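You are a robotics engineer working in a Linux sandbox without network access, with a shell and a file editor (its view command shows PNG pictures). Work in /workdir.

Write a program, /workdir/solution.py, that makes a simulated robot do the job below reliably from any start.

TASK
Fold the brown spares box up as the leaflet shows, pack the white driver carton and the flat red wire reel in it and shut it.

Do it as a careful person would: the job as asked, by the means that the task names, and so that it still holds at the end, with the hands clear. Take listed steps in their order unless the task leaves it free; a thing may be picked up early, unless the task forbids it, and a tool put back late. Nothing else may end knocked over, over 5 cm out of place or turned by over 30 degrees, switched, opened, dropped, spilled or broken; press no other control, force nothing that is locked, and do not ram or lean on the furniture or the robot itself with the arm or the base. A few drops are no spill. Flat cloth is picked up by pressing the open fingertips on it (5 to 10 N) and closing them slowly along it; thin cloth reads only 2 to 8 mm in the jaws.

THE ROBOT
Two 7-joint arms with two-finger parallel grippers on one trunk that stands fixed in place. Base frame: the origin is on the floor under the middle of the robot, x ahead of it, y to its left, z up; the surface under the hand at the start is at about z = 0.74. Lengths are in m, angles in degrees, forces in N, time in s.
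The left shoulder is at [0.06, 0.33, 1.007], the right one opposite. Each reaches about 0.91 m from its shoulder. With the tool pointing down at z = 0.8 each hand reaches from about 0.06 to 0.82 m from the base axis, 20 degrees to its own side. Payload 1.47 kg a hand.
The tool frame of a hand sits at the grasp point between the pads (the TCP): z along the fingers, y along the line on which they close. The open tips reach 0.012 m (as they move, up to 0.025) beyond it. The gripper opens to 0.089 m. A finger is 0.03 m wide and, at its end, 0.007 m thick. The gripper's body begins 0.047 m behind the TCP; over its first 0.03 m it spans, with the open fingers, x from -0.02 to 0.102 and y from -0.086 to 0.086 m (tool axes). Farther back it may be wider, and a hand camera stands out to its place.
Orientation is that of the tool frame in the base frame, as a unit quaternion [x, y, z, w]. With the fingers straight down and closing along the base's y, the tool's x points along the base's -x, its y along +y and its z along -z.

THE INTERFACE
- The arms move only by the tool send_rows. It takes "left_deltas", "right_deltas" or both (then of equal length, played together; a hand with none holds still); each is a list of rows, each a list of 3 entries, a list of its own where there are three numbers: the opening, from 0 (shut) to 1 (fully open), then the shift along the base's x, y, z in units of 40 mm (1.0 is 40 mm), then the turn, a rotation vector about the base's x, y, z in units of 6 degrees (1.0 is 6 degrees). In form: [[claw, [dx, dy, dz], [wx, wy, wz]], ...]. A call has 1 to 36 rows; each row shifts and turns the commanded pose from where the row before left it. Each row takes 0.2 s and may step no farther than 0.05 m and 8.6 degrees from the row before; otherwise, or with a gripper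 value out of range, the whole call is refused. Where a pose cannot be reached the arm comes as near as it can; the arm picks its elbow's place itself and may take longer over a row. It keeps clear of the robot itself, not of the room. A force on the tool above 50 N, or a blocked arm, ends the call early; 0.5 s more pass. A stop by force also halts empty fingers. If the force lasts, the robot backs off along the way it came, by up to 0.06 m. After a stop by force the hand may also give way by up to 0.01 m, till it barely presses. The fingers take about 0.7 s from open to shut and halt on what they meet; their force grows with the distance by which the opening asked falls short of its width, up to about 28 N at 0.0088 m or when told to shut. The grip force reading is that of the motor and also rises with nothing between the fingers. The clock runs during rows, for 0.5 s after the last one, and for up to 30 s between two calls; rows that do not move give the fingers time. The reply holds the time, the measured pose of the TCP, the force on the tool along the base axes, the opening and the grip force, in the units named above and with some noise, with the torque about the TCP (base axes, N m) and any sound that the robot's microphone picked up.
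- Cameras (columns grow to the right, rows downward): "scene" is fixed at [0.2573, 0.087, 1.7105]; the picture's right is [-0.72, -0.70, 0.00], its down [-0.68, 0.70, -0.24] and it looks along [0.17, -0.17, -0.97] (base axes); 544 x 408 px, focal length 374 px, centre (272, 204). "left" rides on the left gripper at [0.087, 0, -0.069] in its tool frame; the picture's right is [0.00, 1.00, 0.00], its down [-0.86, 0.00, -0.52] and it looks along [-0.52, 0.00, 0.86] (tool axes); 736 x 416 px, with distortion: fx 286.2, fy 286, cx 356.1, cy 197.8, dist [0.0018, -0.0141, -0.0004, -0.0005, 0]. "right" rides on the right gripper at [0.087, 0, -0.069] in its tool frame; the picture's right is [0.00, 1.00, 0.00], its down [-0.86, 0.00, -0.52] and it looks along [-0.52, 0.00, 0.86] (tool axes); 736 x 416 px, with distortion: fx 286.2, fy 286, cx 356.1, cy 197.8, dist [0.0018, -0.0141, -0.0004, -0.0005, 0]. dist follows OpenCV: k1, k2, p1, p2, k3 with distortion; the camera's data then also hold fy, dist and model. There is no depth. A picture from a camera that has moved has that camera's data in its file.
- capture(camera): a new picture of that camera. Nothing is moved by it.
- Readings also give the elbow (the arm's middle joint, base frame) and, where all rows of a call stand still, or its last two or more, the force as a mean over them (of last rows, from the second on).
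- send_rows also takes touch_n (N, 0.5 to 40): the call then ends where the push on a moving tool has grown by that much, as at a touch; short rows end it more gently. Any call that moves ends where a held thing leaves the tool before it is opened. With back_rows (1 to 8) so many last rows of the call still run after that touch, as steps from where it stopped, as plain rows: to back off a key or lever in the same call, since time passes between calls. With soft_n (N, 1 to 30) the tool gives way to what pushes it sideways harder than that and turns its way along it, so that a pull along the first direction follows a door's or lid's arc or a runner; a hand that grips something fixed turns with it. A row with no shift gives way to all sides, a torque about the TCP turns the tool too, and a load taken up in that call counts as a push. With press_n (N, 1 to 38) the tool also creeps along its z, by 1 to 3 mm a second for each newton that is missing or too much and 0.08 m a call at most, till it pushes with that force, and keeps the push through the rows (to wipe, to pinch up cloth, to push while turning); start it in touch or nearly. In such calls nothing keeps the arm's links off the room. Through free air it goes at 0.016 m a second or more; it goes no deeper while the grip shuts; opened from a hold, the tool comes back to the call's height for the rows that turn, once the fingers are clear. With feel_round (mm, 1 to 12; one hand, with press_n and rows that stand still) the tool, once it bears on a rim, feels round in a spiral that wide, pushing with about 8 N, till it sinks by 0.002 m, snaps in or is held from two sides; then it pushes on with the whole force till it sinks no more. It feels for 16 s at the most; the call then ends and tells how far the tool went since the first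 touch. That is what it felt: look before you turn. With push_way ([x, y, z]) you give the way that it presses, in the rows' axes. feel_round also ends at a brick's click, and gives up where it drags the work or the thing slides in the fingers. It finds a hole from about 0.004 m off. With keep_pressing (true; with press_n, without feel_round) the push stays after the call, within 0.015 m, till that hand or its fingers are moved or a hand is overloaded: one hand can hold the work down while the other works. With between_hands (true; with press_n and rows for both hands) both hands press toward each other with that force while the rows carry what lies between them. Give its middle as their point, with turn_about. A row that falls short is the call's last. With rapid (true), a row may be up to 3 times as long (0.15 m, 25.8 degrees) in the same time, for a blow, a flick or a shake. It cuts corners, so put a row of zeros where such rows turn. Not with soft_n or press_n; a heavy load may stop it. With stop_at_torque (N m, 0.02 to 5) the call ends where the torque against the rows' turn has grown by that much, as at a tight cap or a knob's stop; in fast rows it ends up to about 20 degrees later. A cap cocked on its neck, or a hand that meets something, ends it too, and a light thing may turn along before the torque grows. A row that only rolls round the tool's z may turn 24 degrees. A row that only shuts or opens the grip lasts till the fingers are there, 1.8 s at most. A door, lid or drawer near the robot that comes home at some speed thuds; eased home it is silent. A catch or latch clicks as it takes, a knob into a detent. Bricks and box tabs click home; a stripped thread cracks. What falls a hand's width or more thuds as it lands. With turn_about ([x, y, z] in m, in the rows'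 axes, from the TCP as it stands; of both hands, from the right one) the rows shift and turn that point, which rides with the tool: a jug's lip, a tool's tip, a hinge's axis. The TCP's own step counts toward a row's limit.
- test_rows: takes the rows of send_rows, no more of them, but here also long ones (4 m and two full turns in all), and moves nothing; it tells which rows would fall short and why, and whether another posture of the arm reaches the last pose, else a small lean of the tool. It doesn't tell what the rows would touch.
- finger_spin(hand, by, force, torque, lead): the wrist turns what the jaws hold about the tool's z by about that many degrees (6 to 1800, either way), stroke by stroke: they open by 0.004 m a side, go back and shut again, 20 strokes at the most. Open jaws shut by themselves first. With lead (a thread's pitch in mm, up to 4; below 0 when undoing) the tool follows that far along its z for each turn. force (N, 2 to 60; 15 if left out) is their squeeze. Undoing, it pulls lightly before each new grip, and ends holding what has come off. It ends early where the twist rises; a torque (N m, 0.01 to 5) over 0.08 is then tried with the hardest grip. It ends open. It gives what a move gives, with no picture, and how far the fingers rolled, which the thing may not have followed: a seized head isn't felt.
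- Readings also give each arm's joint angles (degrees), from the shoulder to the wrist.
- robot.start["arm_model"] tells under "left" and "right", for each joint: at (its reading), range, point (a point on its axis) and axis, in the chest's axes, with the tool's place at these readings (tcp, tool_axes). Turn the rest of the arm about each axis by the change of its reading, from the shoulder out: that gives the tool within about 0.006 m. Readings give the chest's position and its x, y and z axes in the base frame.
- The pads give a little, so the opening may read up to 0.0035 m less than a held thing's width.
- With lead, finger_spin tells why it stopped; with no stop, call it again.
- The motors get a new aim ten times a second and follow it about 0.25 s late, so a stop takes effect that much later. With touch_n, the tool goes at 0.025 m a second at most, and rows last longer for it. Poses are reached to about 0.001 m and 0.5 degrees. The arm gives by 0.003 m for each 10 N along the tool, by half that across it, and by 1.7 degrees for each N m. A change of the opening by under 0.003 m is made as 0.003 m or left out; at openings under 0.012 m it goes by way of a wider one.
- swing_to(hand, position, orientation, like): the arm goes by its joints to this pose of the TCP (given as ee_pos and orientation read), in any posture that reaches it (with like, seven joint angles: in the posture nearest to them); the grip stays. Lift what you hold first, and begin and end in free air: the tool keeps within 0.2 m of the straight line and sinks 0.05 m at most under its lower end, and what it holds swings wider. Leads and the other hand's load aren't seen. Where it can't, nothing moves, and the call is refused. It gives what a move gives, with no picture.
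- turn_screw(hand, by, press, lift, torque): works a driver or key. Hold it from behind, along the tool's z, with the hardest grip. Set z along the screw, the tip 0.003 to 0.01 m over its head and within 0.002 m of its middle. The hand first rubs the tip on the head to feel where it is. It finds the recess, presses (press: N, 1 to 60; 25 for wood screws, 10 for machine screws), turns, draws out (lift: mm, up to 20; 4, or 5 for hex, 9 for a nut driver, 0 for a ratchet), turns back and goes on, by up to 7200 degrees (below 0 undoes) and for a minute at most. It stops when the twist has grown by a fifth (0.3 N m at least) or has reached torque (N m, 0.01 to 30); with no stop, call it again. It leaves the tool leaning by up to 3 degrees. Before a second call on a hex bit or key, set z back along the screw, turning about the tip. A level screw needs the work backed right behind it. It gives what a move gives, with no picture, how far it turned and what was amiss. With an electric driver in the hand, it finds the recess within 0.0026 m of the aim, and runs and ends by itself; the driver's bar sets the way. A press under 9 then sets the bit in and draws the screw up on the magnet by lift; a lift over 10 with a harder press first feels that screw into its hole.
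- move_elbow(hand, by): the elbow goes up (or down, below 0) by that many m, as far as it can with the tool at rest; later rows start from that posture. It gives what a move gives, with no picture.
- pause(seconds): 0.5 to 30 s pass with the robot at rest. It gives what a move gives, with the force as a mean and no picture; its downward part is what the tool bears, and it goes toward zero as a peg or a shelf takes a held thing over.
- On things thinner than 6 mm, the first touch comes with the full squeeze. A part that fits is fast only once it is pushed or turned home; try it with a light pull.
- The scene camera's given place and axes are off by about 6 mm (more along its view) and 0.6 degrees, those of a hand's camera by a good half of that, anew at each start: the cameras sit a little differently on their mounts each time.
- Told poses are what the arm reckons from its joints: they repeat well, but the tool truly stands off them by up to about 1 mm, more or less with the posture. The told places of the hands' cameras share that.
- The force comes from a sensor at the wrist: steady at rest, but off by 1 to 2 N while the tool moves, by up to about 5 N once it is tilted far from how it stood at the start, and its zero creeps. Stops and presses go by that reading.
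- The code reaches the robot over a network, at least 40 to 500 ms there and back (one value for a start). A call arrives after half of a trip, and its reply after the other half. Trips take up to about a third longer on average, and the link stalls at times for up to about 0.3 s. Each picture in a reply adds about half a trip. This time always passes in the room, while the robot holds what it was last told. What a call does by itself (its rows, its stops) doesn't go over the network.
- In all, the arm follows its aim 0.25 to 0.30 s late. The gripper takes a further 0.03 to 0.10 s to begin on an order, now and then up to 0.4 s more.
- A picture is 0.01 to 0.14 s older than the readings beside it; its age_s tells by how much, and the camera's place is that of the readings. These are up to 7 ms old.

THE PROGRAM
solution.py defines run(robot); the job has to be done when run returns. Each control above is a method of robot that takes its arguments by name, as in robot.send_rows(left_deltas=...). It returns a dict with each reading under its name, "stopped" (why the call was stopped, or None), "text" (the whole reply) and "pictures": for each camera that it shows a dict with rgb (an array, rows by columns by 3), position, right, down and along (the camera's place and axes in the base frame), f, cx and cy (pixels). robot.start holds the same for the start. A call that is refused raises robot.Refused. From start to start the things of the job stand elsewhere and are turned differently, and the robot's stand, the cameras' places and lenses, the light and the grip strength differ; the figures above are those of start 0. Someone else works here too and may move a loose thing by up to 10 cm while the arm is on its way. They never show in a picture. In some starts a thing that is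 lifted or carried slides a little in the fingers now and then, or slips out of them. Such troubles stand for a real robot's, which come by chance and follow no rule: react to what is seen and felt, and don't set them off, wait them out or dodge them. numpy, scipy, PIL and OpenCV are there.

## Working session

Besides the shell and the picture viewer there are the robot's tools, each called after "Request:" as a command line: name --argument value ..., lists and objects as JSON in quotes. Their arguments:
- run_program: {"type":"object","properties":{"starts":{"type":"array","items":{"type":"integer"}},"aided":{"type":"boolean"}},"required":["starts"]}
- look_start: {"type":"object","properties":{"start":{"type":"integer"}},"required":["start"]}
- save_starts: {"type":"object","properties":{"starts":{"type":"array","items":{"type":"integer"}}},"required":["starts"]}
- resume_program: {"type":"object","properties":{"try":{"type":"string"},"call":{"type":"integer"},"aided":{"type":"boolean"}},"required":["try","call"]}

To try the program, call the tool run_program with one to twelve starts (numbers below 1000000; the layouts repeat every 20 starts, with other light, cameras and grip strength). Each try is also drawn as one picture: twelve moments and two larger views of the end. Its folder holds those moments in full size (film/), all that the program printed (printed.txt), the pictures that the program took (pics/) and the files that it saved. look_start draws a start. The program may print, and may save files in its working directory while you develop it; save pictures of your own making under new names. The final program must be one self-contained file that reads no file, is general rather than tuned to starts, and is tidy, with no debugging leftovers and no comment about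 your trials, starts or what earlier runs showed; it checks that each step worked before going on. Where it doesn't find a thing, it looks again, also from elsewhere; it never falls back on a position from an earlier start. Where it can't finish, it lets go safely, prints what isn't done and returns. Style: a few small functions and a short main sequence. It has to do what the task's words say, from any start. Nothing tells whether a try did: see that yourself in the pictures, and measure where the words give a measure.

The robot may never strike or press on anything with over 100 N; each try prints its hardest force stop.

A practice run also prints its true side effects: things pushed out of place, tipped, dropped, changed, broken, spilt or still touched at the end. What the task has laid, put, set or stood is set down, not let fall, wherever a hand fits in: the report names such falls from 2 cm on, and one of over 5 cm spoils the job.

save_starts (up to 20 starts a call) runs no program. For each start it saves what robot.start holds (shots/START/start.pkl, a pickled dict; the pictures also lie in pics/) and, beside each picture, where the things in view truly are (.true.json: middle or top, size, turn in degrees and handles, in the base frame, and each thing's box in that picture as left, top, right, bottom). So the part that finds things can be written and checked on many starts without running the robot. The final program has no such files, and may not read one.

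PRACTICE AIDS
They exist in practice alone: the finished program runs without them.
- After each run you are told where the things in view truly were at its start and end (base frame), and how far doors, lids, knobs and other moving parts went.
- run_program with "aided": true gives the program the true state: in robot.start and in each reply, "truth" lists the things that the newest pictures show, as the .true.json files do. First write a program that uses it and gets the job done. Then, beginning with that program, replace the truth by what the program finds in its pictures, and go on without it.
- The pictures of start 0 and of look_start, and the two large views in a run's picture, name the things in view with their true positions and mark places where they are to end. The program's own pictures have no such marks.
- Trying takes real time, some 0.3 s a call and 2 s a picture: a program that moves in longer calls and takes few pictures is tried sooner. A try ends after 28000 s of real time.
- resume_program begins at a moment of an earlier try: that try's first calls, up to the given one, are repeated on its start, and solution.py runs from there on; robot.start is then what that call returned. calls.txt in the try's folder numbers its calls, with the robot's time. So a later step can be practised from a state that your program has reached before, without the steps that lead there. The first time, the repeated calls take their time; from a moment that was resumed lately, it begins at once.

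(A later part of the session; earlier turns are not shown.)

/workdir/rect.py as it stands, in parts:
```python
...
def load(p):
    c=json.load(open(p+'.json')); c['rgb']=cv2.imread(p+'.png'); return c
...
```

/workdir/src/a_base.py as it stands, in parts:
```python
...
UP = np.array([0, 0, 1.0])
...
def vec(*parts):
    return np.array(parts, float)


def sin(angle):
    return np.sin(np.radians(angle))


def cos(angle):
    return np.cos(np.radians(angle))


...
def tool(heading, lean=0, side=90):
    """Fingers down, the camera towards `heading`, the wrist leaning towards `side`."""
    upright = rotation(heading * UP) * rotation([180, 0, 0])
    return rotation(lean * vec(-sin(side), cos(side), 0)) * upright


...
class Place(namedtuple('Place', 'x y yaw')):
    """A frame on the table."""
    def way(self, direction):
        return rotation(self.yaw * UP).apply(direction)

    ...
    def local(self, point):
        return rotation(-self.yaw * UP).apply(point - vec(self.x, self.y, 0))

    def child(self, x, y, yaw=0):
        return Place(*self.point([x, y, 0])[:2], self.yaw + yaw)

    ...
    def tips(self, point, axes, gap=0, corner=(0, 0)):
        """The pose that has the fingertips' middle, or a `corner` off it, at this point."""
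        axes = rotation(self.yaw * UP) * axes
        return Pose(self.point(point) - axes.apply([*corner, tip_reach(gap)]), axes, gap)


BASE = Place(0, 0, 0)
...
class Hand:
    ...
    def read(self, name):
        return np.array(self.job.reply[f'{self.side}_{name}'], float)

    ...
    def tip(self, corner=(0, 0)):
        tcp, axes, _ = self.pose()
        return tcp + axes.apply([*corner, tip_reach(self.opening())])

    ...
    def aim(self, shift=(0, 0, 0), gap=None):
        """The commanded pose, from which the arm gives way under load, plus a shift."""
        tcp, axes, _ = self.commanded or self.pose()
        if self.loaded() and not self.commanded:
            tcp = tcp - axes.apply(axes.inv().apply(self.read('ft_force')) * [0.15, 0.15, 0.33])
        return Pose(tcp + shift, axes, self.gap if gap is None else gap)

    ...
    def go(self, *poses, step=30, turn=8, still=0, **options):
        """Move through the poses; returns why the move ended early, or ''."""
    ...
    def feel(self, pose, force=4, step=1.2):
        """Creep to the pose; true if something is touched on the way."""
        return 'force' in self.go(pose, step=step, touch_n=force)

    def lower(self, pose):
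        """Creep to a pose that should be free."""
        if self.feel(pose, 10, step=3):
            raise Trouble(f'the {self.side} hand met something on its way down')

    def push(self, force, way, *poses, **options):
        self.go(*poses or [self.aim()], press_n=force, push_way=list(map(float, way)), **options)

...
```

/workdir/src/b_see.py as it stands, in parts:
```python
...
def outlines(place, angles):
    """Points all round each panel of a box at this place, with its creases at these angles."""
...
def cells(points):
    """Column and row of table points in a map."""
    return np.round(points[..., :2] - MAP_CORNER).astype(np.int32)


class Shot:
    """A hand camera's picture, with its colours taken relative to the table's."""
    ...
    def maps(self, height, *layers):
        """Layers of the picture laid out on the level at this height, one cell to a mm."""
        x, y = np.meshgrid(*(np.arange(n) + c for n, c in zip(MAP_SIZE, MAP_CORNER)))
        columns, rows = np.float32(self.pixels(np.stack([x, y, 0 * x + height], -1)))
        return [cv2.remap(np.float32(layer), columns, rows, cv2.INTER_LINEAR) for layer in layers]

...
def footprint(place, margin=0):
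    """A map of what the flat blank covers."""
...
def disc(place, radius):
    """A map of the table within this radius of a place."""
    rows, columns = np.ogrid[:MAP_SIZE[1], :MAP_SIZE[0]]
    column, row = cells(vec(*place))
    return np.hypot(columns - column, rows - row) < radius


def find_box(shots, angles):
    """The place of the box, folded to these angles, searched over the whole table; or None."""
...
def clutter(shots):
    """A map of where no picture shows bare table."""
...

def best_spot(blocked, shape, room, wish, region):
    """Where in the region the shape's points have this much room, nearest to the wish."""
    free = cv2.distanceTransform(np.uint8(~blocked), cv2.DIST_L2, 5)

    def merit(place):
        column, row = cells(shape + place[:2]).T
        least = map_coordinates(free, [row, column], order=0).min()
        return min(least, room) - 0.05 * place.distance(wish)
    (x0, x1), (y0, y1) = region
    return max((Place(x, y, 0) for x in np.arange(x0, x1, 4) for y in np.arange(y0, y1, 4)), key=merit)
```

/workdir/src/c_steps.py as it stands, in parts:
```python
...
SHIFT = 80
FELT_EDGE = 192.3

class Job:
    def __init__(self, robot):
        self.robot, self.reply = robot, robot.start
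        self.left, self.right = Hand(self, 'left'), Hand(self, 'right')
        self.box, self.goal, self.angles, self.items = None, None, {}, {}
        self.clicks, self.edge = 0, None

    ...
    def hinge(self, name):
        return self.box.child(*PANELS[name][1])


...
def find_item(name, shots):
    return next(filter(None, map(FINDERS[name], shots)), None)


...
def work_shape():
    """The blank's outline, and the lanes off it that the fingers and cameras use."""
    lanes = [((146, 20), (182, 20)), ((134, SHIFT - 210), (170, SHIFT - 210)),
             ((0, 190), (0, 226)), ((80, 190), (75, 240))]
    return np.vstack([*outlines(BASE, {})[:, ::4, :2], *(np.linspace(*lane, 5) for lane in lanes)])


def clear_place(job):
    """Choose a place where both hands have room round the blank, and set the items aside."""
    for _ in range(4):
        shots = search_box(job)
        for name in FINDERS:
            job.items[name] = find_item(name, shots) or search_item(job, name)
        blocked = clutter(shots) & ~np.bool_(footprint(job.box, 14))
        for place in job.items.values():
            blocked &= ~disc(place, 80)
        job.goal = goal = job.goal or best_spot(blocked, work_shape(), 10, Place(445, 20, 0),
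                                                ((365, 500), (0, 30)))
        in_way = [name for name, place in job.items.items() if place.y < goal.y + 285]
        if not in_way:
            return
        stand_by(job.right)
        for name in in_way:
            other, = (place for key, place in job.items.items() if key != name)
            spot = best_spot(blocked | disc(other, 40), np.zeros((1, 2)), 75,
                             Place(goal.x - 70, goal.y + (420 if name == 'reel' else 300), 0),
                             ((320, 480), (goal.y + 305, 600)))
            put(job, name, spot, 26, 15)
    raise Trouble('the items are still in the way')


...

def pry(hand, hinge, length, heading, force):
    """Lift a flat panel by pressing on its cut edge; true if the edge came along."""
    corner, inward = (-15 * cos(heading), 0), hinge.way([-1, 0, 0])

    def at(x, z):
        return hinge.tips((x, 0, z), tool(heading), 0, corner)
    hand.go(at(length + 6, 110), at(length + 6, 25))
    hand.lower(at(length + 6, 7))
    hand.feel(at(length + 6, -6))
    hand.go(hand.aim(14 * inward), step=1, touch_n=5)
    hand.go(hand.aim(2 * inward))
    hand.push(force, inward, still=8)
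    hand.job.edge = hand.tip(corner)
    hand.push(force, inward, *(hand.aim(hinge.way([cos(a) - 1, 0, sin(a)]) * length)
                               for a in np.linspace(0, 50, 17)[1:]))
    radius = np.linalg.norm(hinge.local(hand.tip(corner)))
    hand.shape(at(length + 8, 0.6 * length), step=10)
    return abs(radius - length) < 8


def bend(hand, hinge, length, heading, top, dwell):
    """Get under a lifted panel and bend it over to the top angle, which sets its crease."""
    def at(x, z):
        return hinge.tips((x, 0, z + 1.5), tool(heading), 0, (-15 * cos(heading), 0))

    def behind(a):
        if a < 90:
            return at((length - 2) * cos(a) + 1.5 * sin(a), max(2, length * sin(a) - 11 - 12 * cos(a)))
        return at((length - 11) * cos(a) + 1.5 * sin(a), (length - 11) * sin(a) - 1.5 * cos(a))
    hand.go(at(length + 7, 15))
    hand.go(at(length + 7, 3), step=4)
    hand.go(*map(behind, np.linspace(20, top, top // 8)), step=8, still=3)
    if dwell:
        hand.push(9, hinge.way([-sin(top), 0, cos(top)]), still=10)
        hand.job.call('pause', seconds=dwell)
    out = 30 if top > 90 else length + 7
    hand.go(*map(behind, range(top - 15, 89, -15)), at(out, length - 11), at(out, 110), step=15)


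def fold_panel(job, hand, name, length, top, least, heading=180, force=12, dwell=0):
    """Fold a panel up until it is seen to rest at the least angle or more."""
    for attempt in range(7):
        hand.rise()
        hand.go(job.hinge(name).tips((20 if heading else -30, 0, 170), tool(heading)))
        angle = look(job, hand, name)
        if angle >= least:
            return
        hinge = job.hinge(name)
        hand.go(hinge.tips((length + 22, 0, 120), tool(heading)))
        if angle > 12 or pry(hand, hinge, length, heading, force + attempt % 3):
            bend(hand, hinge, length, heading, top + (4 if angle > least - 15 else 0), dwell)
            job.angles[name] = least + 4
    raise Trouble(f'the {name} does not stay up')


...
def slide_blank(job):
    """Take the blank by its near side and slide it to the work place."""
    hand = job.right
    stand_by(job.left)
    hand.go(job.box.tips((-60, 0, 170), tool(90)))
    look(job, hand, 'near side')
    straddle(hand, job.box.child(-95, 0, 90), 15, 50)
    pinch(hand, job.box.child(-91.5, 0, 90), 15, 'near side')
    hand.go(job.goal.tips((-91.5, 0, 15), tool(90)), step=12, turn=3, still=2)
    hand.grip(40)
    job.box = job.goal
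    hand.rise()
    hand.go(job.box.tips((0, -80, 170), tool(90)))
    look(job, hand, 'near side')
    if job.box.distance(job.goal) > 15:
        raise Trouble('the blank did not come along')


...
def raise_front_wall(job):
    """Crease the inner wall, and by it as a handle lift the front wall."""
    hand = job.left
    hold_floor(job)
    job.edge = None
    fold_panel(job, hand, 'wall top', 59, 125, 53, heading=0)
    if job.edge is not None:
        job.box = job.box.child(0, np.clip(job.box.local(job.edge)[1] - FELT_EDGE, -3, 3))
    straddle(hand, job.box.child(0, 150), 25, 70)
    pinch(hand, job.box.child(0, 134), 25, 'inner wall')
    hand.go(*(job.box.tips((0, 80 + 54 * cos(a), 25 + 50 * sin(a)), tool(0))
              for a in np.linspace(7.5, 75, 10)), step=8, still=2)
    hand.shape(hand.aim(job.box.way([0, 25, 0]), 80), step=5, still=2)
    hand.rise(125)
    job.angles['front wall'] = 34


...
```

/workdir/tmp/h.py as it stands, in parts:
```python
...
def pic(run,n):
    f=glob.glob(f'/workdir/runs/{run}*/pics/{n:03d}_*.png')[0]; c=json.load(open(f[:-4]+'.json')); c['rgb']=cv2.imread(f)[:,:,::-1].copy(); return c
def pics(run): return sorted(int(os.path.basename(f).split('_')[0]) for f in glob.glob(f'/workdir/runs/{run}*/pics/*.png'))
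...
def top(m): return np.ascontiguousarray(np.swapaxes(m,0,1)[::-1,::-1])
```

Request:
resume_program --try "059_start11" --call 241 --aided true

```text
start 11: the program ran to its end; ended at 540 s after 27 calls; force stops 0; side effects: spares box is still touched; picture: runs/062_start11/film.png
truly, at the start (base frame, m): brown spares box middle [0.402, -0.114, 0.741], turned 155.0 degrees; white driver carton middle [0.301, 0.177, 0.748], turned -15.0 degrees; brown spares box inside top [0.401, -0.116, 0.743], turned 155.0 degrees; flat red wire reel middle [0.415, 0.142, 0.748], turned -90.0 degrees; brown spares box inner wall middle [0.473, 0.036, 0.741], turned to -0.0 degrees (shut 90.0, open 0.0); brown spares box back wall middle [0.357, -0.208, 0.741], turned to -0.0 degrees (shut 90.0, open 0.0); brown spares box left back ear middle [0.466, -0.258, 0.741], turned to 0.0 degrees (shut 90.0, open 0.0); brown spares box left side middle [0.51, -0.165, 0.741], turned to -0.0 degrees (shut 90.0, open 0.0); blue workshop t-shirt middle [0.578, 0.358, 0.784], its own corners (two of the hem, then the upper outer ends) [[0.672, 0.366, 0.744], [0.568, 0.339, 0.742], [0.658, 0.487, 0.752], [0.647, 0.298, 0.741]], the middle of its top edge [0.467, 0.39, 0.744], 12% lying open; brown spares box right front ear middle [0.338, 0.03, 0.741], turned to -0.0 degrees (shut 90.0, open 0.0); brown spares box wall top middle [0.46, 0.008, 0.741], turned to -0.0 degrees (shut 90.0, open 0.0); box leaflet middle [0.669, -0.181, 0.873], turned -96.0 degrees; brown spares box front wall middle [0.446, -0.02, 0.741], turned to -0.0 degrees (shut 90.0, open 0.0); brown spares box lid middle [0.315, -0.298, 0.741], turned to 0.0 degrees (shut 90.0, open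 0.0); brown spares box left lid wing middle [0.411, -0.347, 0.741], turned to 0.0 degrees (shut 90.0, open 0.0); brown spares box left front ear middle [0.553, -0.072, 0.741], turned to -0.0 degrees (shut 90.0, open 0.0)
truly, at the end (base frame, m): brown spares box middle [0.401, 0.022, 0.741], turned 180.0 degrees; white driver carton middle [0.326, 0.325, 0.748], turned 0.0 degrees; brown spares box inside top [0.401, 0.02, 0.743], turned 180.0 degrees; flat red wire reel middle [0.327, 0.441, 0.748], turned -73.0 degrees; brown spares box inner wall middle [0.402, 0.185, 0.755], turned to 0.8 degrees (shut 90.0, open 0.0); brown spares box back wall middle [0.401, -0.082, 0.741], turned to 0.2 degrees (shut 90.0, open 0.0); brown spares box left back ear middle [0.466, -0.054, 0.771], turned to 84.8 degrees (shut 90.0, open 0.0); brown spares box right back ear middle [0.336, -0.053, 0.772], turned to 85.3 degrees (shut 90.0, open 0.0); brown spares box wall top middle [0.402, 0.157, 0.743], turned to 22.5 degrees (shut 90.0, open 0.0); brown spares box left side middle [0.496, 0.022, 0.769], turned to 84.8 degrees (shut 90.0, open 0.0); brown spares box right side middle [0.307, 0.022, 0.769], turned to 83.3 degrees (shut 90.0, open 0.0); brown spares box front wall middle [0.402, 0.126, 0.741], turned to -0.0 degrees (shut 90.0, open 0.0); brown spares box left front ear middle [0.466, 0.097, 0.772], turned to 86.2 degrees (shut 90.0, open 0.0); brown spares box right front ear middle [0.336, 0.098, 0.772], turned to 84.5 degrees (shut 90.0, open 0.0); brown spares box lid middle [0.401, -0.181, 0.742], turned to -0.2 degrees (shut 90.0, open 0.0); brown spares box right lid wing middle [0.293, -0.184, 0.742], turned to 0.0 degrees (shut 90.0, open 0.0)
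truly, parts that move: brown spares box inner wall turns from 90 (shut) to 0 (open) degrees: -0 at the start, -1.5 to 13.1 on the way, 0.8 at the end; brown spares box back wall turns from 90 (shut) to 0 (open) degrees: -0 at the start, -0 to 0.2 on the way, 0.2 at the end; brown spares box left back ear turns from 90 (shut) to 0 (open) degrees: 0 at the start, 0 to 84.8 on the way, 84.8 at the end; brown spares box left side turns from 90 (shut) to 0 (open) degrees: -0 at the start, -0 to 84.8 on the way, 84.8 at the end; brown spares box right front ear turns from 90 (shut) to 0 (open) degrees: -0 at the start, -0 to 84.5 on the way, 84.5 at the end; brown spares box wall top turns from 90 (shut) to 0 (open) degrees: -0 at the start, -0 to 50.5 on the way, 22.5 at the end; brown spares box front wall turns from 90 (shut) to 0 (open) degrees: -0 at the start, -0 to 8.3 on the way, -0 at the end; brown spares box lid turns from 90 (shut) to 0 (open) degrees: 0 at the start, -0.2 to 0 on the way, -0.2 at the end
```

```bash
cd /workdir && ./lp l . 30
```

```text
== runs/062_start11
#STEP 0 exp 241
243 exp l [ 0.8 101.5 169.3] F[ 0.4 -0.1 -0.1] g0.0
246 shot TRUE fs=85 ns=83 box(401,22,0.0)
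* fit_box (402.5,21.8,-0.3) 806 ns=83 fs=84
* fit_angle wall top -4.5
* fit_box (402.5,22.3,-0.3) 847 ns=83 wt=-6 fs=84
247 exp l [ 0.1 212.4 120.3] F[-0.3 0.2 0.1] g0.0
248 exp l [ -0.4 211.4 25.3] F[-0.5 -0. -0.1] g0.0
249 feel l [ 1. 211.7 6.6] F[0.1 0.2 0.1] g0.0
250 feel l [ -0.5 211.3 0.2] F[-0.3 0.3 0.2] g0.0 STOP touch
251 exp l [ 0.6 206.5 1. ] F[ 0.2 1.2 -0.1] g0.0 STOP touch
252 exp l [ 0.6 206.5 1. ] F[0.4 5.1 0.1] g0.0
253 push l [ 0.5 206.3 1. ] F[ 1.4 11.4 0.7] g0.0
254 push l [ -0.1 177.2 55.1] F[-0. 0.3 0.4] g0.0 | iw=-1.5 fs=85 ns=83 wt=11.2 box(401,22,0.0)
256 exp l [ 0.7 213.5 35.3] F[-0. 0.2 0.3] g0.0 | iw=-1.5 fs=85 ns=83 wt=11.2 box(401,22,0.0)
258 exp l [ -1. 211.1 25.1] F[-0.1 0.1 -0.1] g0.0
259 feel l [ 0.5 212.2 7.5] F[-0.2 0.4 0.4] g0.0
260 feel l [ -0.5 211.3 -0.1] F[-0.3 0.2 0.3] g0.0 STOP touch
261 exp l [ 0.6 205.6 1. ] F[0.6 1.5 0.3] g0.0 STOP touch
262 exp l [ 0.5 205.4 1.2] F[0.5 5.1 0.8] g0.0
263 push l [ 0.1 205. 1.4] F[ 1.2 12.9 1.9] g0.0
264 push l [ 0.5 167.1 55.2] F[0.5 3.8 2. ] g0.0 | fw=8 iw=13.1 fs=85 ns=83 wt=50.5 box(401,22,0.0)
266 exp l [ -0. 212.7 36.3] F[-0.1 -0. 0.5] g0.0 | fs=85 ns=83 wt=22.5 box(401,22,0.0)
268 exp l [ 0.2 211.6 24.4] F[-0.2 0.5 0.3] g0.0
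The box is folded, packed and shut.
```

```bash
cd /workdir && ./lg 059_start4 'MOVED|best_spot|STEP [1-5] |slide_blank' 40 | cut -c1-200; python3 - <<'E'
import json,glob,numpy as np
for s in range(20):
    fs=glob.glob(f'/workdir/shots/{s}/pics/*scene.true.json')
    if not fs: continue
    t=json.load(open(fs[0])); t=t if isinstance(t,list) else t.get('things',t)
    o=''
    for x in t:
        if x['name'] in('brown spares box','box leaflet') or 'shirt' in x['name']:
            o+=f" | {x['name'][-7:]} {np.round(np.array(x['centre'])*1000).astype(int)} {x.get('yaw')} {np.round(np.array(x.get('size',[0]))*1000).astype(int) if 'leaf' in x['name'] else ''}"
    print(s,o)
E
```

```text
== runs/059_start4
#STEP 1 clear_place 42
* best_spot (445.0,20.0,0.0)
* best_spot (376.0,441.0,0.0)
* best_spot (360.0,325.0,0.0)
#STEP 2 fold_near_side 107
#STEP 2 fold_near_side 146
#STEP 2 fold_near_side 185
#STEP 3 slide_blank 219
222 stand_by<slide_blank l [ 31. 514.6 229.5] F[-0.6 -0. 0.5] g0.0
224 slide_blank<attempt r [-60.9 0.6 170.2] F[ 0.1 -0. 0.4] g0.0
228 straddle<slide_blank r [-94.4 0.2 60.9] F[ 0.5 -0.1 0.3] g49.6
230 pinch<slide_blank r [-91.5 0.3 14.5] F[ 0.3 -0. 0.5] g2.9
231 slide_blank<attempt r [-83.5 212.3 14.6] F[0.2 0.4 0.2] g2.9
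232 grip<slide_blank r [-83.5 212.2 15.2] F[ 0.3 -0. 0.3] g40.0
233 rise<slide_blank r [-90.8 -1.3 29.8] F[0.3 0.2 0.3] g40.0
234 rise<slide_blank r [-91.1 -1.3 110. ] F[0.5 0. 0.2] g40.0
235 slide_blank<attempt r [ -0.4 -79.2 170.2] F[0.1 0.2 0.4] g0.0
#STEP 4 fold_far_side 238
251 shot<look TRUE ns=82 box(448,16,0.0) MOVED leaflet [9. 2. 0.]
271 shot<look TRUE fs=84 ns=82 box(448,14,-1.0) MOVED leaflet [19. -1. 0.]
#STEP 5 fold_back_ears 271
0  | res box [ 463 -128  741] 169.0  | t-shirt [628 308 784] None 
1  | res box [ 452 -155  741] 175.0  | t-shirt [628 308 784] None 
2  | res box [ 468 -173  741] 174.0  | t-shirt [628 358 784] None 
3  | res box [ 410 -131  741] -179.0  | t-shirt [578 358 784] None 
4  | res box [ 458 -166  741] -172.0  | leaflet [ 724 -130  873] -75.0 [420 193 265]
5  | res box [ 400 -166  741] -177.0  | t-shirt [578 358 784] None 
6  | res box [ 413 -108  741] 160.0 
7  | res box [ 408 -169  741] 164.0  | leaflet [ 675 -111  873] -87.0 [420 193 265] | t-shirt [578 358 784] None 
8  | res box [ 418 -163  741] -168.0  | leaflet [ 679 -114  873] -80.0 [420 193 265]
9  | res box [ 452 -196  741] -174.0 
10  | res box [415 -68 741] 177.0  | leaflet [682 -64 873] -100.0 [420 193 265]
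11  | res box [ 402 -114  741] 155.0  | t-shirt [578 358 784] None  | leaflet [ 669 -181  873] -96.0 [420 193 265]
12  | res box [456 -31 741] 173.0  | t-shirt [628 407 784] None  | leaflet [740 -61 873] -94.0 [420 193 265]
13  | res box [ 410 -175  741] 167.0 
14  | res box [ 413 -205  741] 162.0 
15  | res box [404 -36 741] 178.0  | leaflet [680 -31 873] -95.0 [420 193 265]
16  | res box [ 401 -145  741] -179.0  | t-shirt [578 358 784] None  | leaflet [ 666 -143  873] -86.0 [420 193 265]
17  | res box [ 452 -237  741] 169.0  | leaflet [ 712 -221  873] -88.0 [420 193 265]
18  | res box [ 410 -123  741] -169.0  | leaflet [681  11 873] -85.0 [420 193 265]
19  | res box [ 534 -297  741] -155.0 
```

View /workdir/runs/059_start4/film.png

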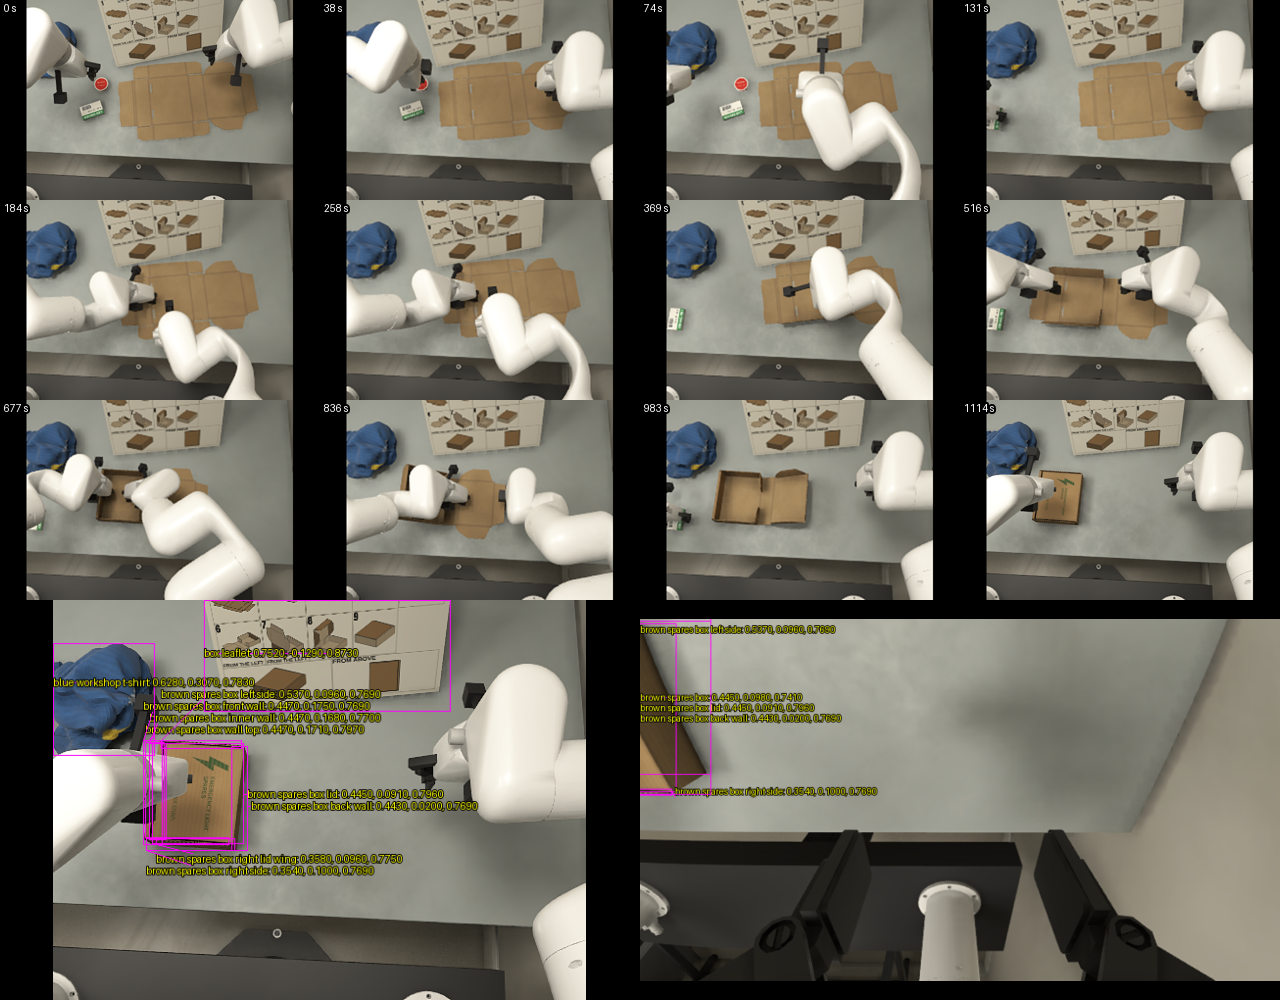

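```bash
cd /workdir && cat tmp/h.py; ./lg 059_start4 'survey.*TRUE|fit_mount' 12 | cut -c1-150; ls runs/059_start4/pics | head -40 | tr '\n' ' '
```

```text
import json,glob,os
exec(open('/workdir/src/a_base.py').read()+open('/workdir/src/b_see.py').read())
np.set_printoptions(precision=1,suppress=True,linewidth=200)
def pic(run,n):
    f=glob.glob(f'/workdir/runs/{run}*/pics/{n:03d}_*.png')[0]; c=json.load(open(f[:-4]+'.json')); c['rgb']=cv2.imread(f)[:,:,::-1].copy(); return c
def pics(run): return sorted(int(os.path.basename(f).split('_')[0]) for f in glob.glob(f'/workdir/runs/{run}*/pics/*.png'))
def draw(shot,rings):
    im=shot.picture['rgb'][:,:,::-1].copy(); x,y=shot.pixels(rings)
    for a,b in zip(x,y): cv2.polylines(im,[np.int32(np.c_[a,b]*16)],False,(255,0,0),1,cv2.LINE_AA,4)
    return im
def top(m): return np.ascontiguousarray(np.swapaxes(m,0,1)[::-1,::-1])
== runs/059_start4
10 shot<survey TRUE box(458,-166,8.0) carton(400,123,-68.0) e reel(503,99,101.0)
12 shot<survey TRUE box(458,-166,8.0) carton(400,123,-68.0) e reel(503,99,101.0)
* fit_mount (458.4,-167.6,7.9) [-4.4 -0.5  4.8  0.8  2.3  1.6]
* fit_mount (456.1,-165.1,7.9) [ 1.8 -1.  -1.9  1.5 -1.9 -1.8]
52 shot<survey TRUE box(458,-166,8.0) carton(400,123,-68.0) e reel(503,99,101.0)
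54 shot<survey TRUE box(458,-166,8.0) carton(400,123,-68.0) e reel(503,99,101.0)
105 shot<survey TRUE box(458,-166,8.0) carton(357,326,0.0) e reel(375,441,115.0)
107 shot<survey TRUE box(458,-166,8.0) carton(357,326,0.0) e reel(375,441,115.0)
144 shot<survey TRUE box(465,-170,8.0) carton(357,326,0.0) e reel(375,441,115.0)
146 shot<survey TRUE box(465,-170,8.0) carton(357,326,0.0) e reel(375,441,115.0)
183 shot<survey TRUE box(470,-176,8.0) carton(357,326,0.0) e reel(375,441,115.0)
185 shot<survey TRUE box(470,-176,8.0) carton(357,326,0.0) e reel(375,441,115.0)
000_left.json 000_left.png 000_right.json 000_right.png 000_scene.json 000_scene.png 012_left.json 012_left.png 014_right.json 014_right.png 022_left.json 022_left.png 025_left.json 025_left.png 029_left.json 029_left.png 033_left.json 033_left.png 041_right.json 041_right.png 044_right.json 044_right.png 048_right.json 048_right.png 051_right.json 051_right.png 064_left.json 064_left.png 066_right.json 066_right.png 075_left.json 075_left.png 093_left.json 093_left.png 098_left.json 098_left.png 116_left.json 116_left.png 128_left.json 128_left.png 
```

```bash
cd /workdir && cat > tmp/t8.py <<'E'
import sys
exec(open('/workdir/tmp/h.py').read()); exec(open('/workdir/src/c_steps.py').read())
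run=sys.argv[1]
st=[json.loads(l.split(' ',4)[4]) for l in open(glob.glob(f'/workdir/runs/{run}*')[0]+'/printed.txt') if l.startswith('#STEP 1 ')][0]
ps=pics(run); ps=[p for p in ps if p>0][10:12]
shots=[Shot(pic(run,n),np.array(m)) for n,m in zip(ps,st['mounts'])]
box=find_box(shots,{}); cl=clutter(shots)
blocked=cl&~np.bool_(footprint(box,14))
ims=[]
for s in shots:
    im=np.dstack(s.maps(0,*s.picture['rgb'].transpose(2,0,1)[::-1])).astype(np.uint8)
    e=cv2.morphologyEx(np.uint8(blocked),cv2.MORPH_GRADIENT,np.ones((3,3)))>0; im[e]=(0,0,255)
    for p in cells(work_shape()+(445,20)): cv2.circle(im,tuple(map(int,p)),1,(255,0,0),-1)
    ims.append(top(im)[50:650,200:1300])
cv2.imwrite('/workdir/tmp/m.png',np.vstack(ims))
E
python3 tmp/t8.py 059_start4
```

```text
(no output)
```

View /workdir/tmp/m.png

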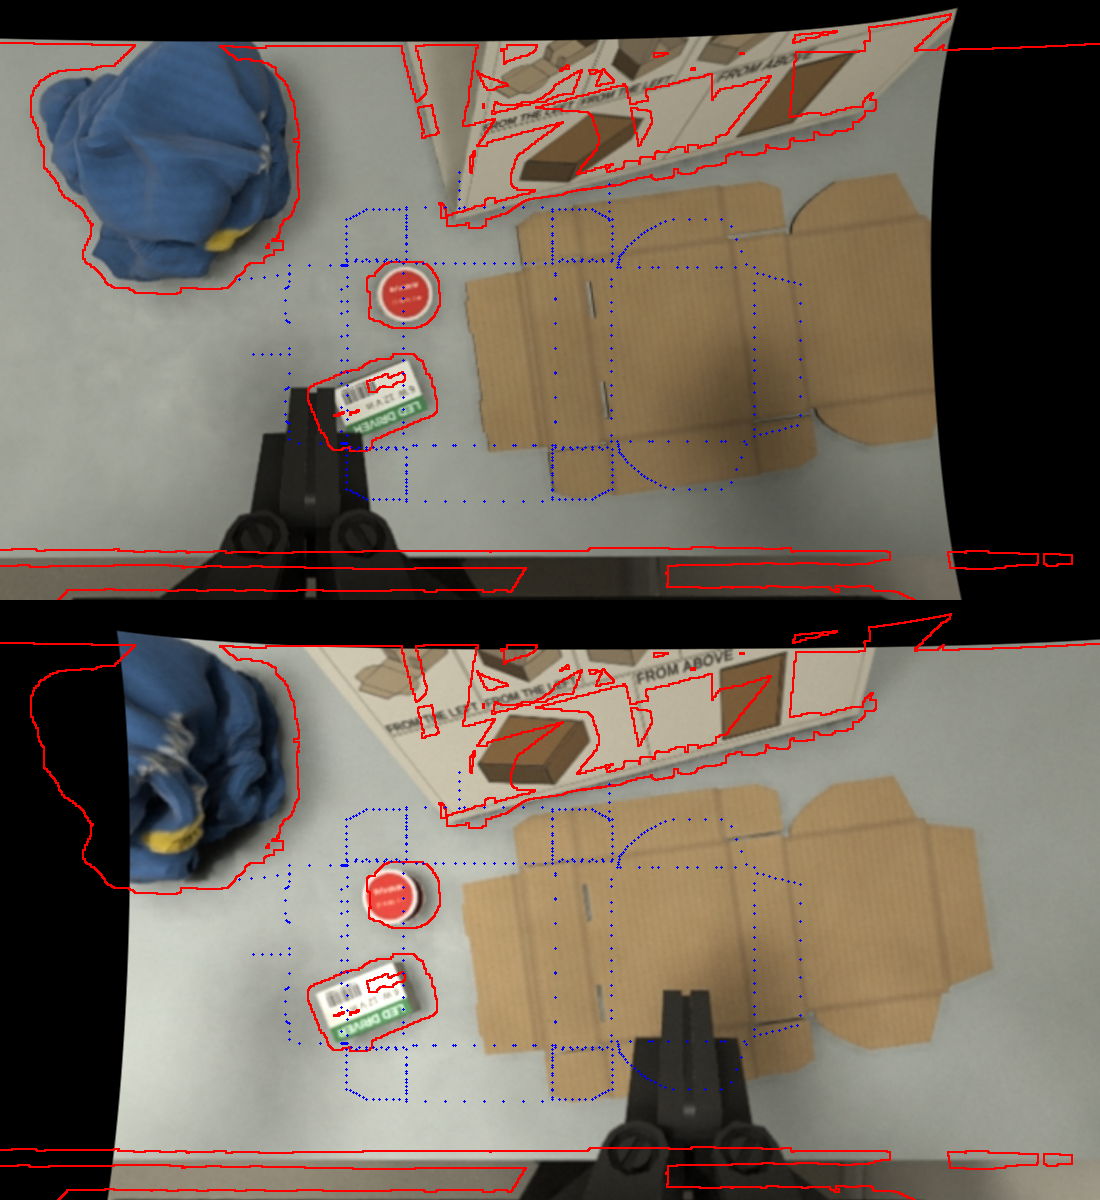

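```bash
cd /workdir && cp -r src tmp/src_062 && python3 - <<'E'
import re
p='/workdir/src/b_see.py'; s=open(p).read()
s=s.replace('''def best_spot(blocked, shape, room, wish, region):
    """Where in the region the shape's points have this much room, nearest to the wish."""
    free = cv2.distanceTransform(np.uint8(~blocked), cv2.DIST_L2, 5)
''','''def walled(blocked):
    """The map, also blocked behind each obstacle and in front of the table's edge."""
    near, far = cells(vec((300, 0), (500, 0)))[:, 0]
    blocked = cv2.morphologyEx(np.uint8(blocked), cv2.MORPH_CLOSE, np.ones((25, 1)))
    for part in (blocked[:, near::-1], blocked[:, far:]):
        part[:] = np.maximum.accumulate(part, 1)
    return blocked > 0


def best_spot(blocked, shape, room, wish, region):
    """Where in the region the shape's points have this much room, nearest to the wish."""
    outside, inside = (cv2.distanceTransform(np.uint8(m), cv2.DIST_L2, 5) for m in (~blocked, blocked))
    free = outside - inside
''')
open(p,'w').write(s)
p='/workdir/src/c_steps.py'; s=open(p).read()
s=s.replace('''    lanes = [((146, 20), (182, 20)), ((134, SHIFT - 210), (170, SHIFT - 210)),
             ((0, 190), (0, 226)), ((80, 190), (75, 240))]
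    return np.vstack([*outlines(BASE, {})[:, ::4, :2], *(np.linspace(*lane, 5) for lane in lanes)])''',
'''    lanes = [((146, 20), (182, 20)), ((-146, SHIFT - 210), (170, SHIFT - 210)),
             ((0, 190), (0, 226)), ((80, 190), (75, 240))]
    blank = outlines(BASE, {'near side': 90})[:, ::4, :2]
    return np.vstack([*blank, *(np.linspace(*lane, 5) for lane in lanes)])''')
s=s.replace('''        for place in job.items.values():
            blocked &= ~disc(place, 80)
        job.goal = goal = job.goal or best_spot(blocked, work_shape(), 10, Place(445, 20, 0),''',
'''        blocked &= ~disc(job.items['carton'], 75) & ~disc(job.items['reel'], 55)
        job.goal = goal = job.goal or best_spot(walled(blocked), work_shape(), 10, Place(445, 20, 0),''')
open(p,'w').write(s)
E
cat > tmp/t8.py <<'E'
import sys
exec(open('/workdir/tmp/h.py').read()); exec(open('/workdir/src/c_steps.py').read())
ims=[]
for run in sys.argv[1:]:
    st=[json.loads(l.split(' ',4)[4]) for l in open(glob.glob(f'/workdir/runs/{run}*')[0]+'/printed.txt') if l.startswith('#STEP 1 ')][0]
    ps=pics(run); ps=[p for p in ps if p>0][10:12]
    shots=[Shot(pic(run,n),np.array(m)) for n,m in zip(ps,st['mounts'])]
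    box=find_box(shots,{}); cl=clutter(shots)
    blocked=cl&~np.bool_(footprint(box,14))
    blocked &= ~disc(find_item('carton',shots), 75) & ~disc(find_item('reel',shots), 55)
    blocked=walled(blocked)
    g=best_spot(blocked, work_shape(), 10, Place(445, 20, 0),((365, 500), (0, 30))); print(run,g)
    s=shots[0]
    im=np.dstack(s.maps(0,*s.picture['rgb'].transpose(2,0,1)[::-1])).astype(np.uint8)
    e=cv2.morphologyEx(np.uint8(blocked),cv2.MORPH_GRADIENT,np.ones((3,3)))>0; im[e]=(0,0,255)
    for p in cells(work_shape()+g[:2]): cv2.circle(im,tuple(map(int,p)),2,(255,0,0),-1)
    ims.append(cv2.resize(top(im)[130:700,300:1100],None,fx=.6,fy=.6,interpolation=cv2.INTER_AREA))
ims+=[0*ims[0]]*(-len(ims)%3)
cv2.imwrite('/workdir/tmp/m.png',np.vstack([np.hstack(ims[i:i+3]) for i in range(0,len(ims),3)]))
E
python3 tmp/t8.py 059_start0 059_start1 059_start3 059_start4 059_start11 057_start7 057_start16 057_start19
```

```text
059_start0 Place(x=np.int64(437), y=np.int64(16), yaw=0)Traceback (most recent call last):
  File "/workdir/tmp/t8.py", line 9, in <module>
    blocked=cl&~np.bool_(footprint(box,14))
                         ~~~~~~~~~^^^^^^^^
  File "<string>", line 392, in footprint
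  File "<string>", line 262, in outlines
AttributeError: 'NoneType' object has no attribute 'point'
```

View /workdir/tmp/m.png

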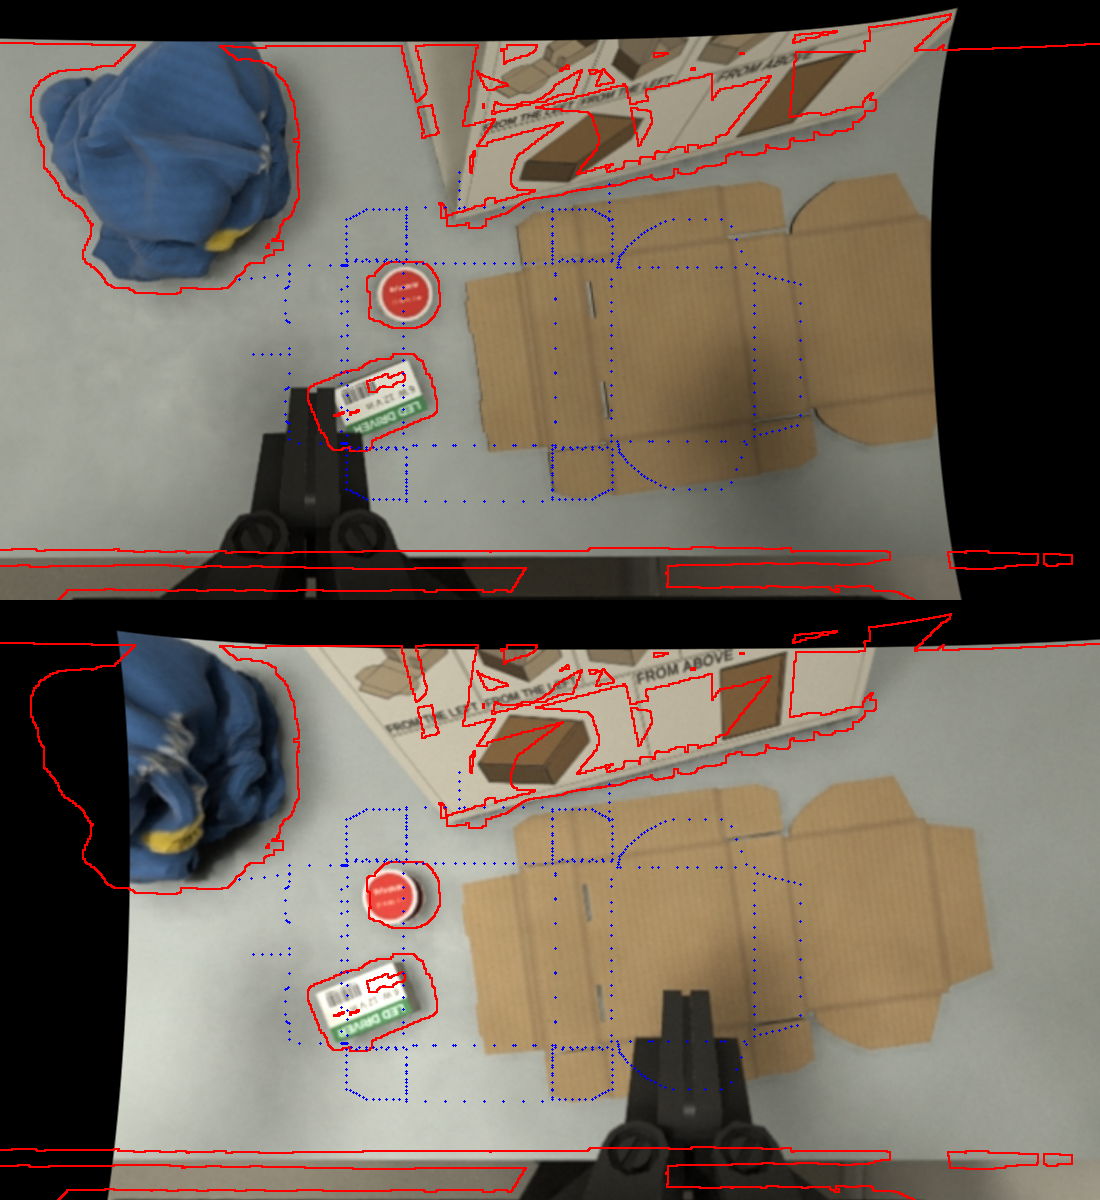

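```bash
cd /workdir && sed -i "s#glob.glob(f'/workdir/runs/{run}\*/pics#glob.glob(f'/workdir/runs/{run}/pics#g" tmp/h.py && sed -i "s#runs/{run}\*')#runs/{run}')#" tmp/t8.py && sed -i 's#else ds=$(ls -d runs/$1\*); fi#elif [ -d runs/$1 ]; then ds=runs/$1; else ds=$(ls -d runs/$1*); fi#' lg && sed -i "s#d=sorted(glob.glob(f'/workdir/runs/{a\[0\]}\*'))\[-1\]#d=(glob.glob(f'/workdir/runs/{a[0]}') or sorted(glob.glob(f'/workdir/runs/{a[0]}*')))[-1]#" bd ex && python3 tmp/t8.py 059_start0 059_start1 059_start3 059_start4 059_start11 057_start7 057_start16 057_start19
```

```text
059_start0 Place(x=np.int64(437), y=np.int64(16), yaw=0)
059_start1 Place(x=np.int64(409), y=np.int64(0), yaw=0)
059_start3 Place(x=np.int64(389), y=np.int64(20), yaw=0)
059_start4 Place(x=np.int64(397), y=np.int64(28), yaw=0)
059_start11 Place(x=np.int64(397), y=np.int64(20), yaw=0)
057_start7 Place(x=np.int64(365), y=np.int64(20), yaw=0)
057_start16 Place(x=np.int64(365), y=np.int64(4), yaw=0)
057_start19 Place(x=np.int64(453), y=np.int64(8), yaw=0)
```

View /workdir/tmp/m.png

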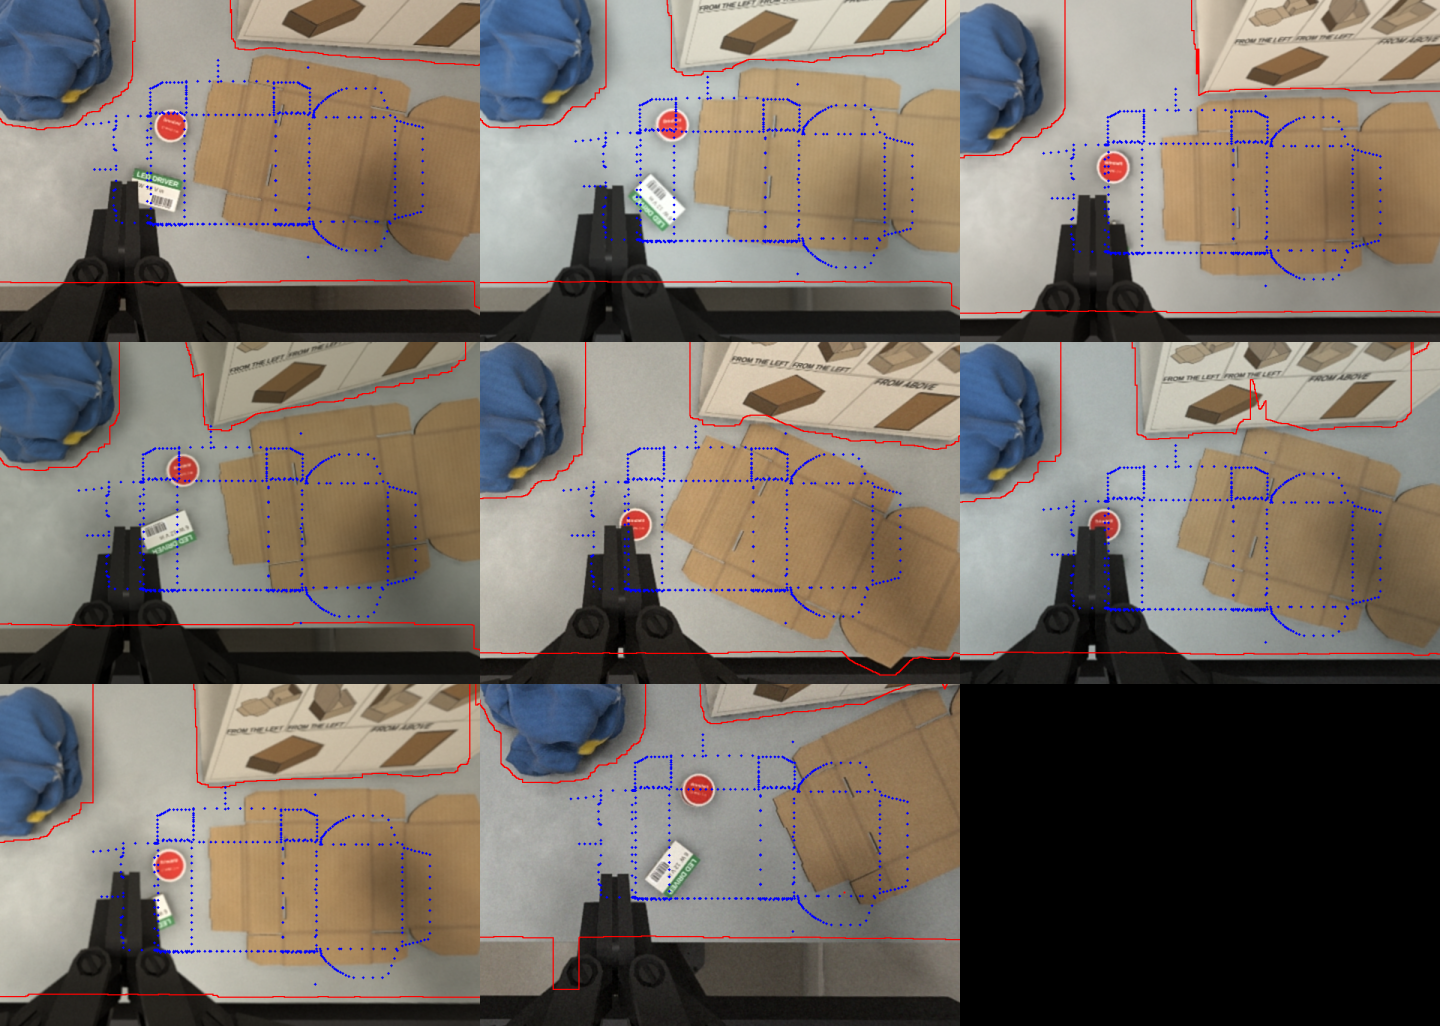

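```bash
cd /workdir && for r in 057_start7 057_start16; do ./lg $r best_spot 3 | head -2; done; python3 - <<'E'
p='/workdir/src/c_steps.py'; s=open(p).read()
a=s.index('def pry('); b=s.index('def bend(')
s=s[:a]+'''def pry(hand, hinge, length, heading, force, arc):
    """Lift a flat panel by pressing on its cut edge; true if the edge came along."""
    corner, inward = (-15 * cos(heading), 0), hinge.way([-1, 0, 0])
    sag = (1 + 1.5 * inward[0]) * UP  # the arm dips as it pushes away from the trunk

    def at(x, z):
        return hinge.tips((x, 0, z), tool(heading), 0, corner)
    hand.go(at(length + 6, 25))
    hand.lower(at(length + 6, 7))
    hand.feel(at(length + 6, -6))
    hand.go(hand.aim(0.7 * UP), hand.aim(0.7 * UP + 14 * inward), step=1, touch_n=5)
    hand.go(hand.aim(2 * inward + sag / 3))
    hand.push(force, inward, hand.aim(sag * 2 / 3), step=0.3, still=4)
    hand.job.edges.append(hand.tip(corner))
    hand.push(force, inward, *(hand.aim(hinge.way([cos(a) - 1, 0, sin(a)]) * length)
                               for a in np.linspace(0, arc, 17)[1:]))
    load = hand.read('ft_force')
    hand.go(at(length + 8, 0.6 * length), step=10)
    return (hand.read('ft_force') - load) @ inward > 1.5


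'''+s[b:]
s=s.replace("heading=180, force=12, dwell=0):","heading=180, force=12, dwell=0, arcs=(50,)):")
s=s.replace('''        hand.go(hinge.tips((length + 22, 0, 120), tool(heading)))
        if angle > 12 or pry(hand, hinge, length, heading, force + attempt % 3):
''','''        hand.go(hinge.tips((length + 21, 0, 120), tool(heading)))
        if angle > 12 or [pry(hand, hinge, length, heading, force + attempt % 3, a) for a in arcs][-1]:
''')
s=s.replace("self.clicks, self.edge = 0, None","self.clicks, self.edges = 0, []")
s=s.replace('''    job.edge = None
    fold_panel(job, hand, 'wall top', 59, 125, 53, heading=0)
    if job.edge is not None:
        job.box = job.box.child(0, np.clip(job.box.local(job.edge)[1] - FELT_EDGE, -3, 3))
''','''    job.edges = []
    fold_panel(job, hand, 'wall top', 59, 125, 53, heading=0, arcs=(65, 65))
    if job.edges:
        job.box = job.box.child(0, np.clip(job.box.local(job.edges[0])[1] - FELT_EDGE, -3, 3))
''')
s=s.replace("FELT_EDGE = 192.3","FELT_EDGE = 192")
s=s.replace('''    hand.go(job.goal.tips((-91.5, 0, 15), tool(90)), step=12, turn=3, still=2)
''','''    drawn_in = job.box._replace(x=min(job.box.x - 15, job.goal.x))
    hand.go(*(place.tips((-91.5, 0, 15), tool(90)) for place in (drawn_in, job.goal)),
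            step=12, turn=3, still=2)
''')
open(p,'w').write(s)
E
./bd
```

```text
== runs/057_start7
* best_spot (369.0,12.0,0.0)
== runs/057_start16
* best_spot (365.0,-32.0,0.0)
```

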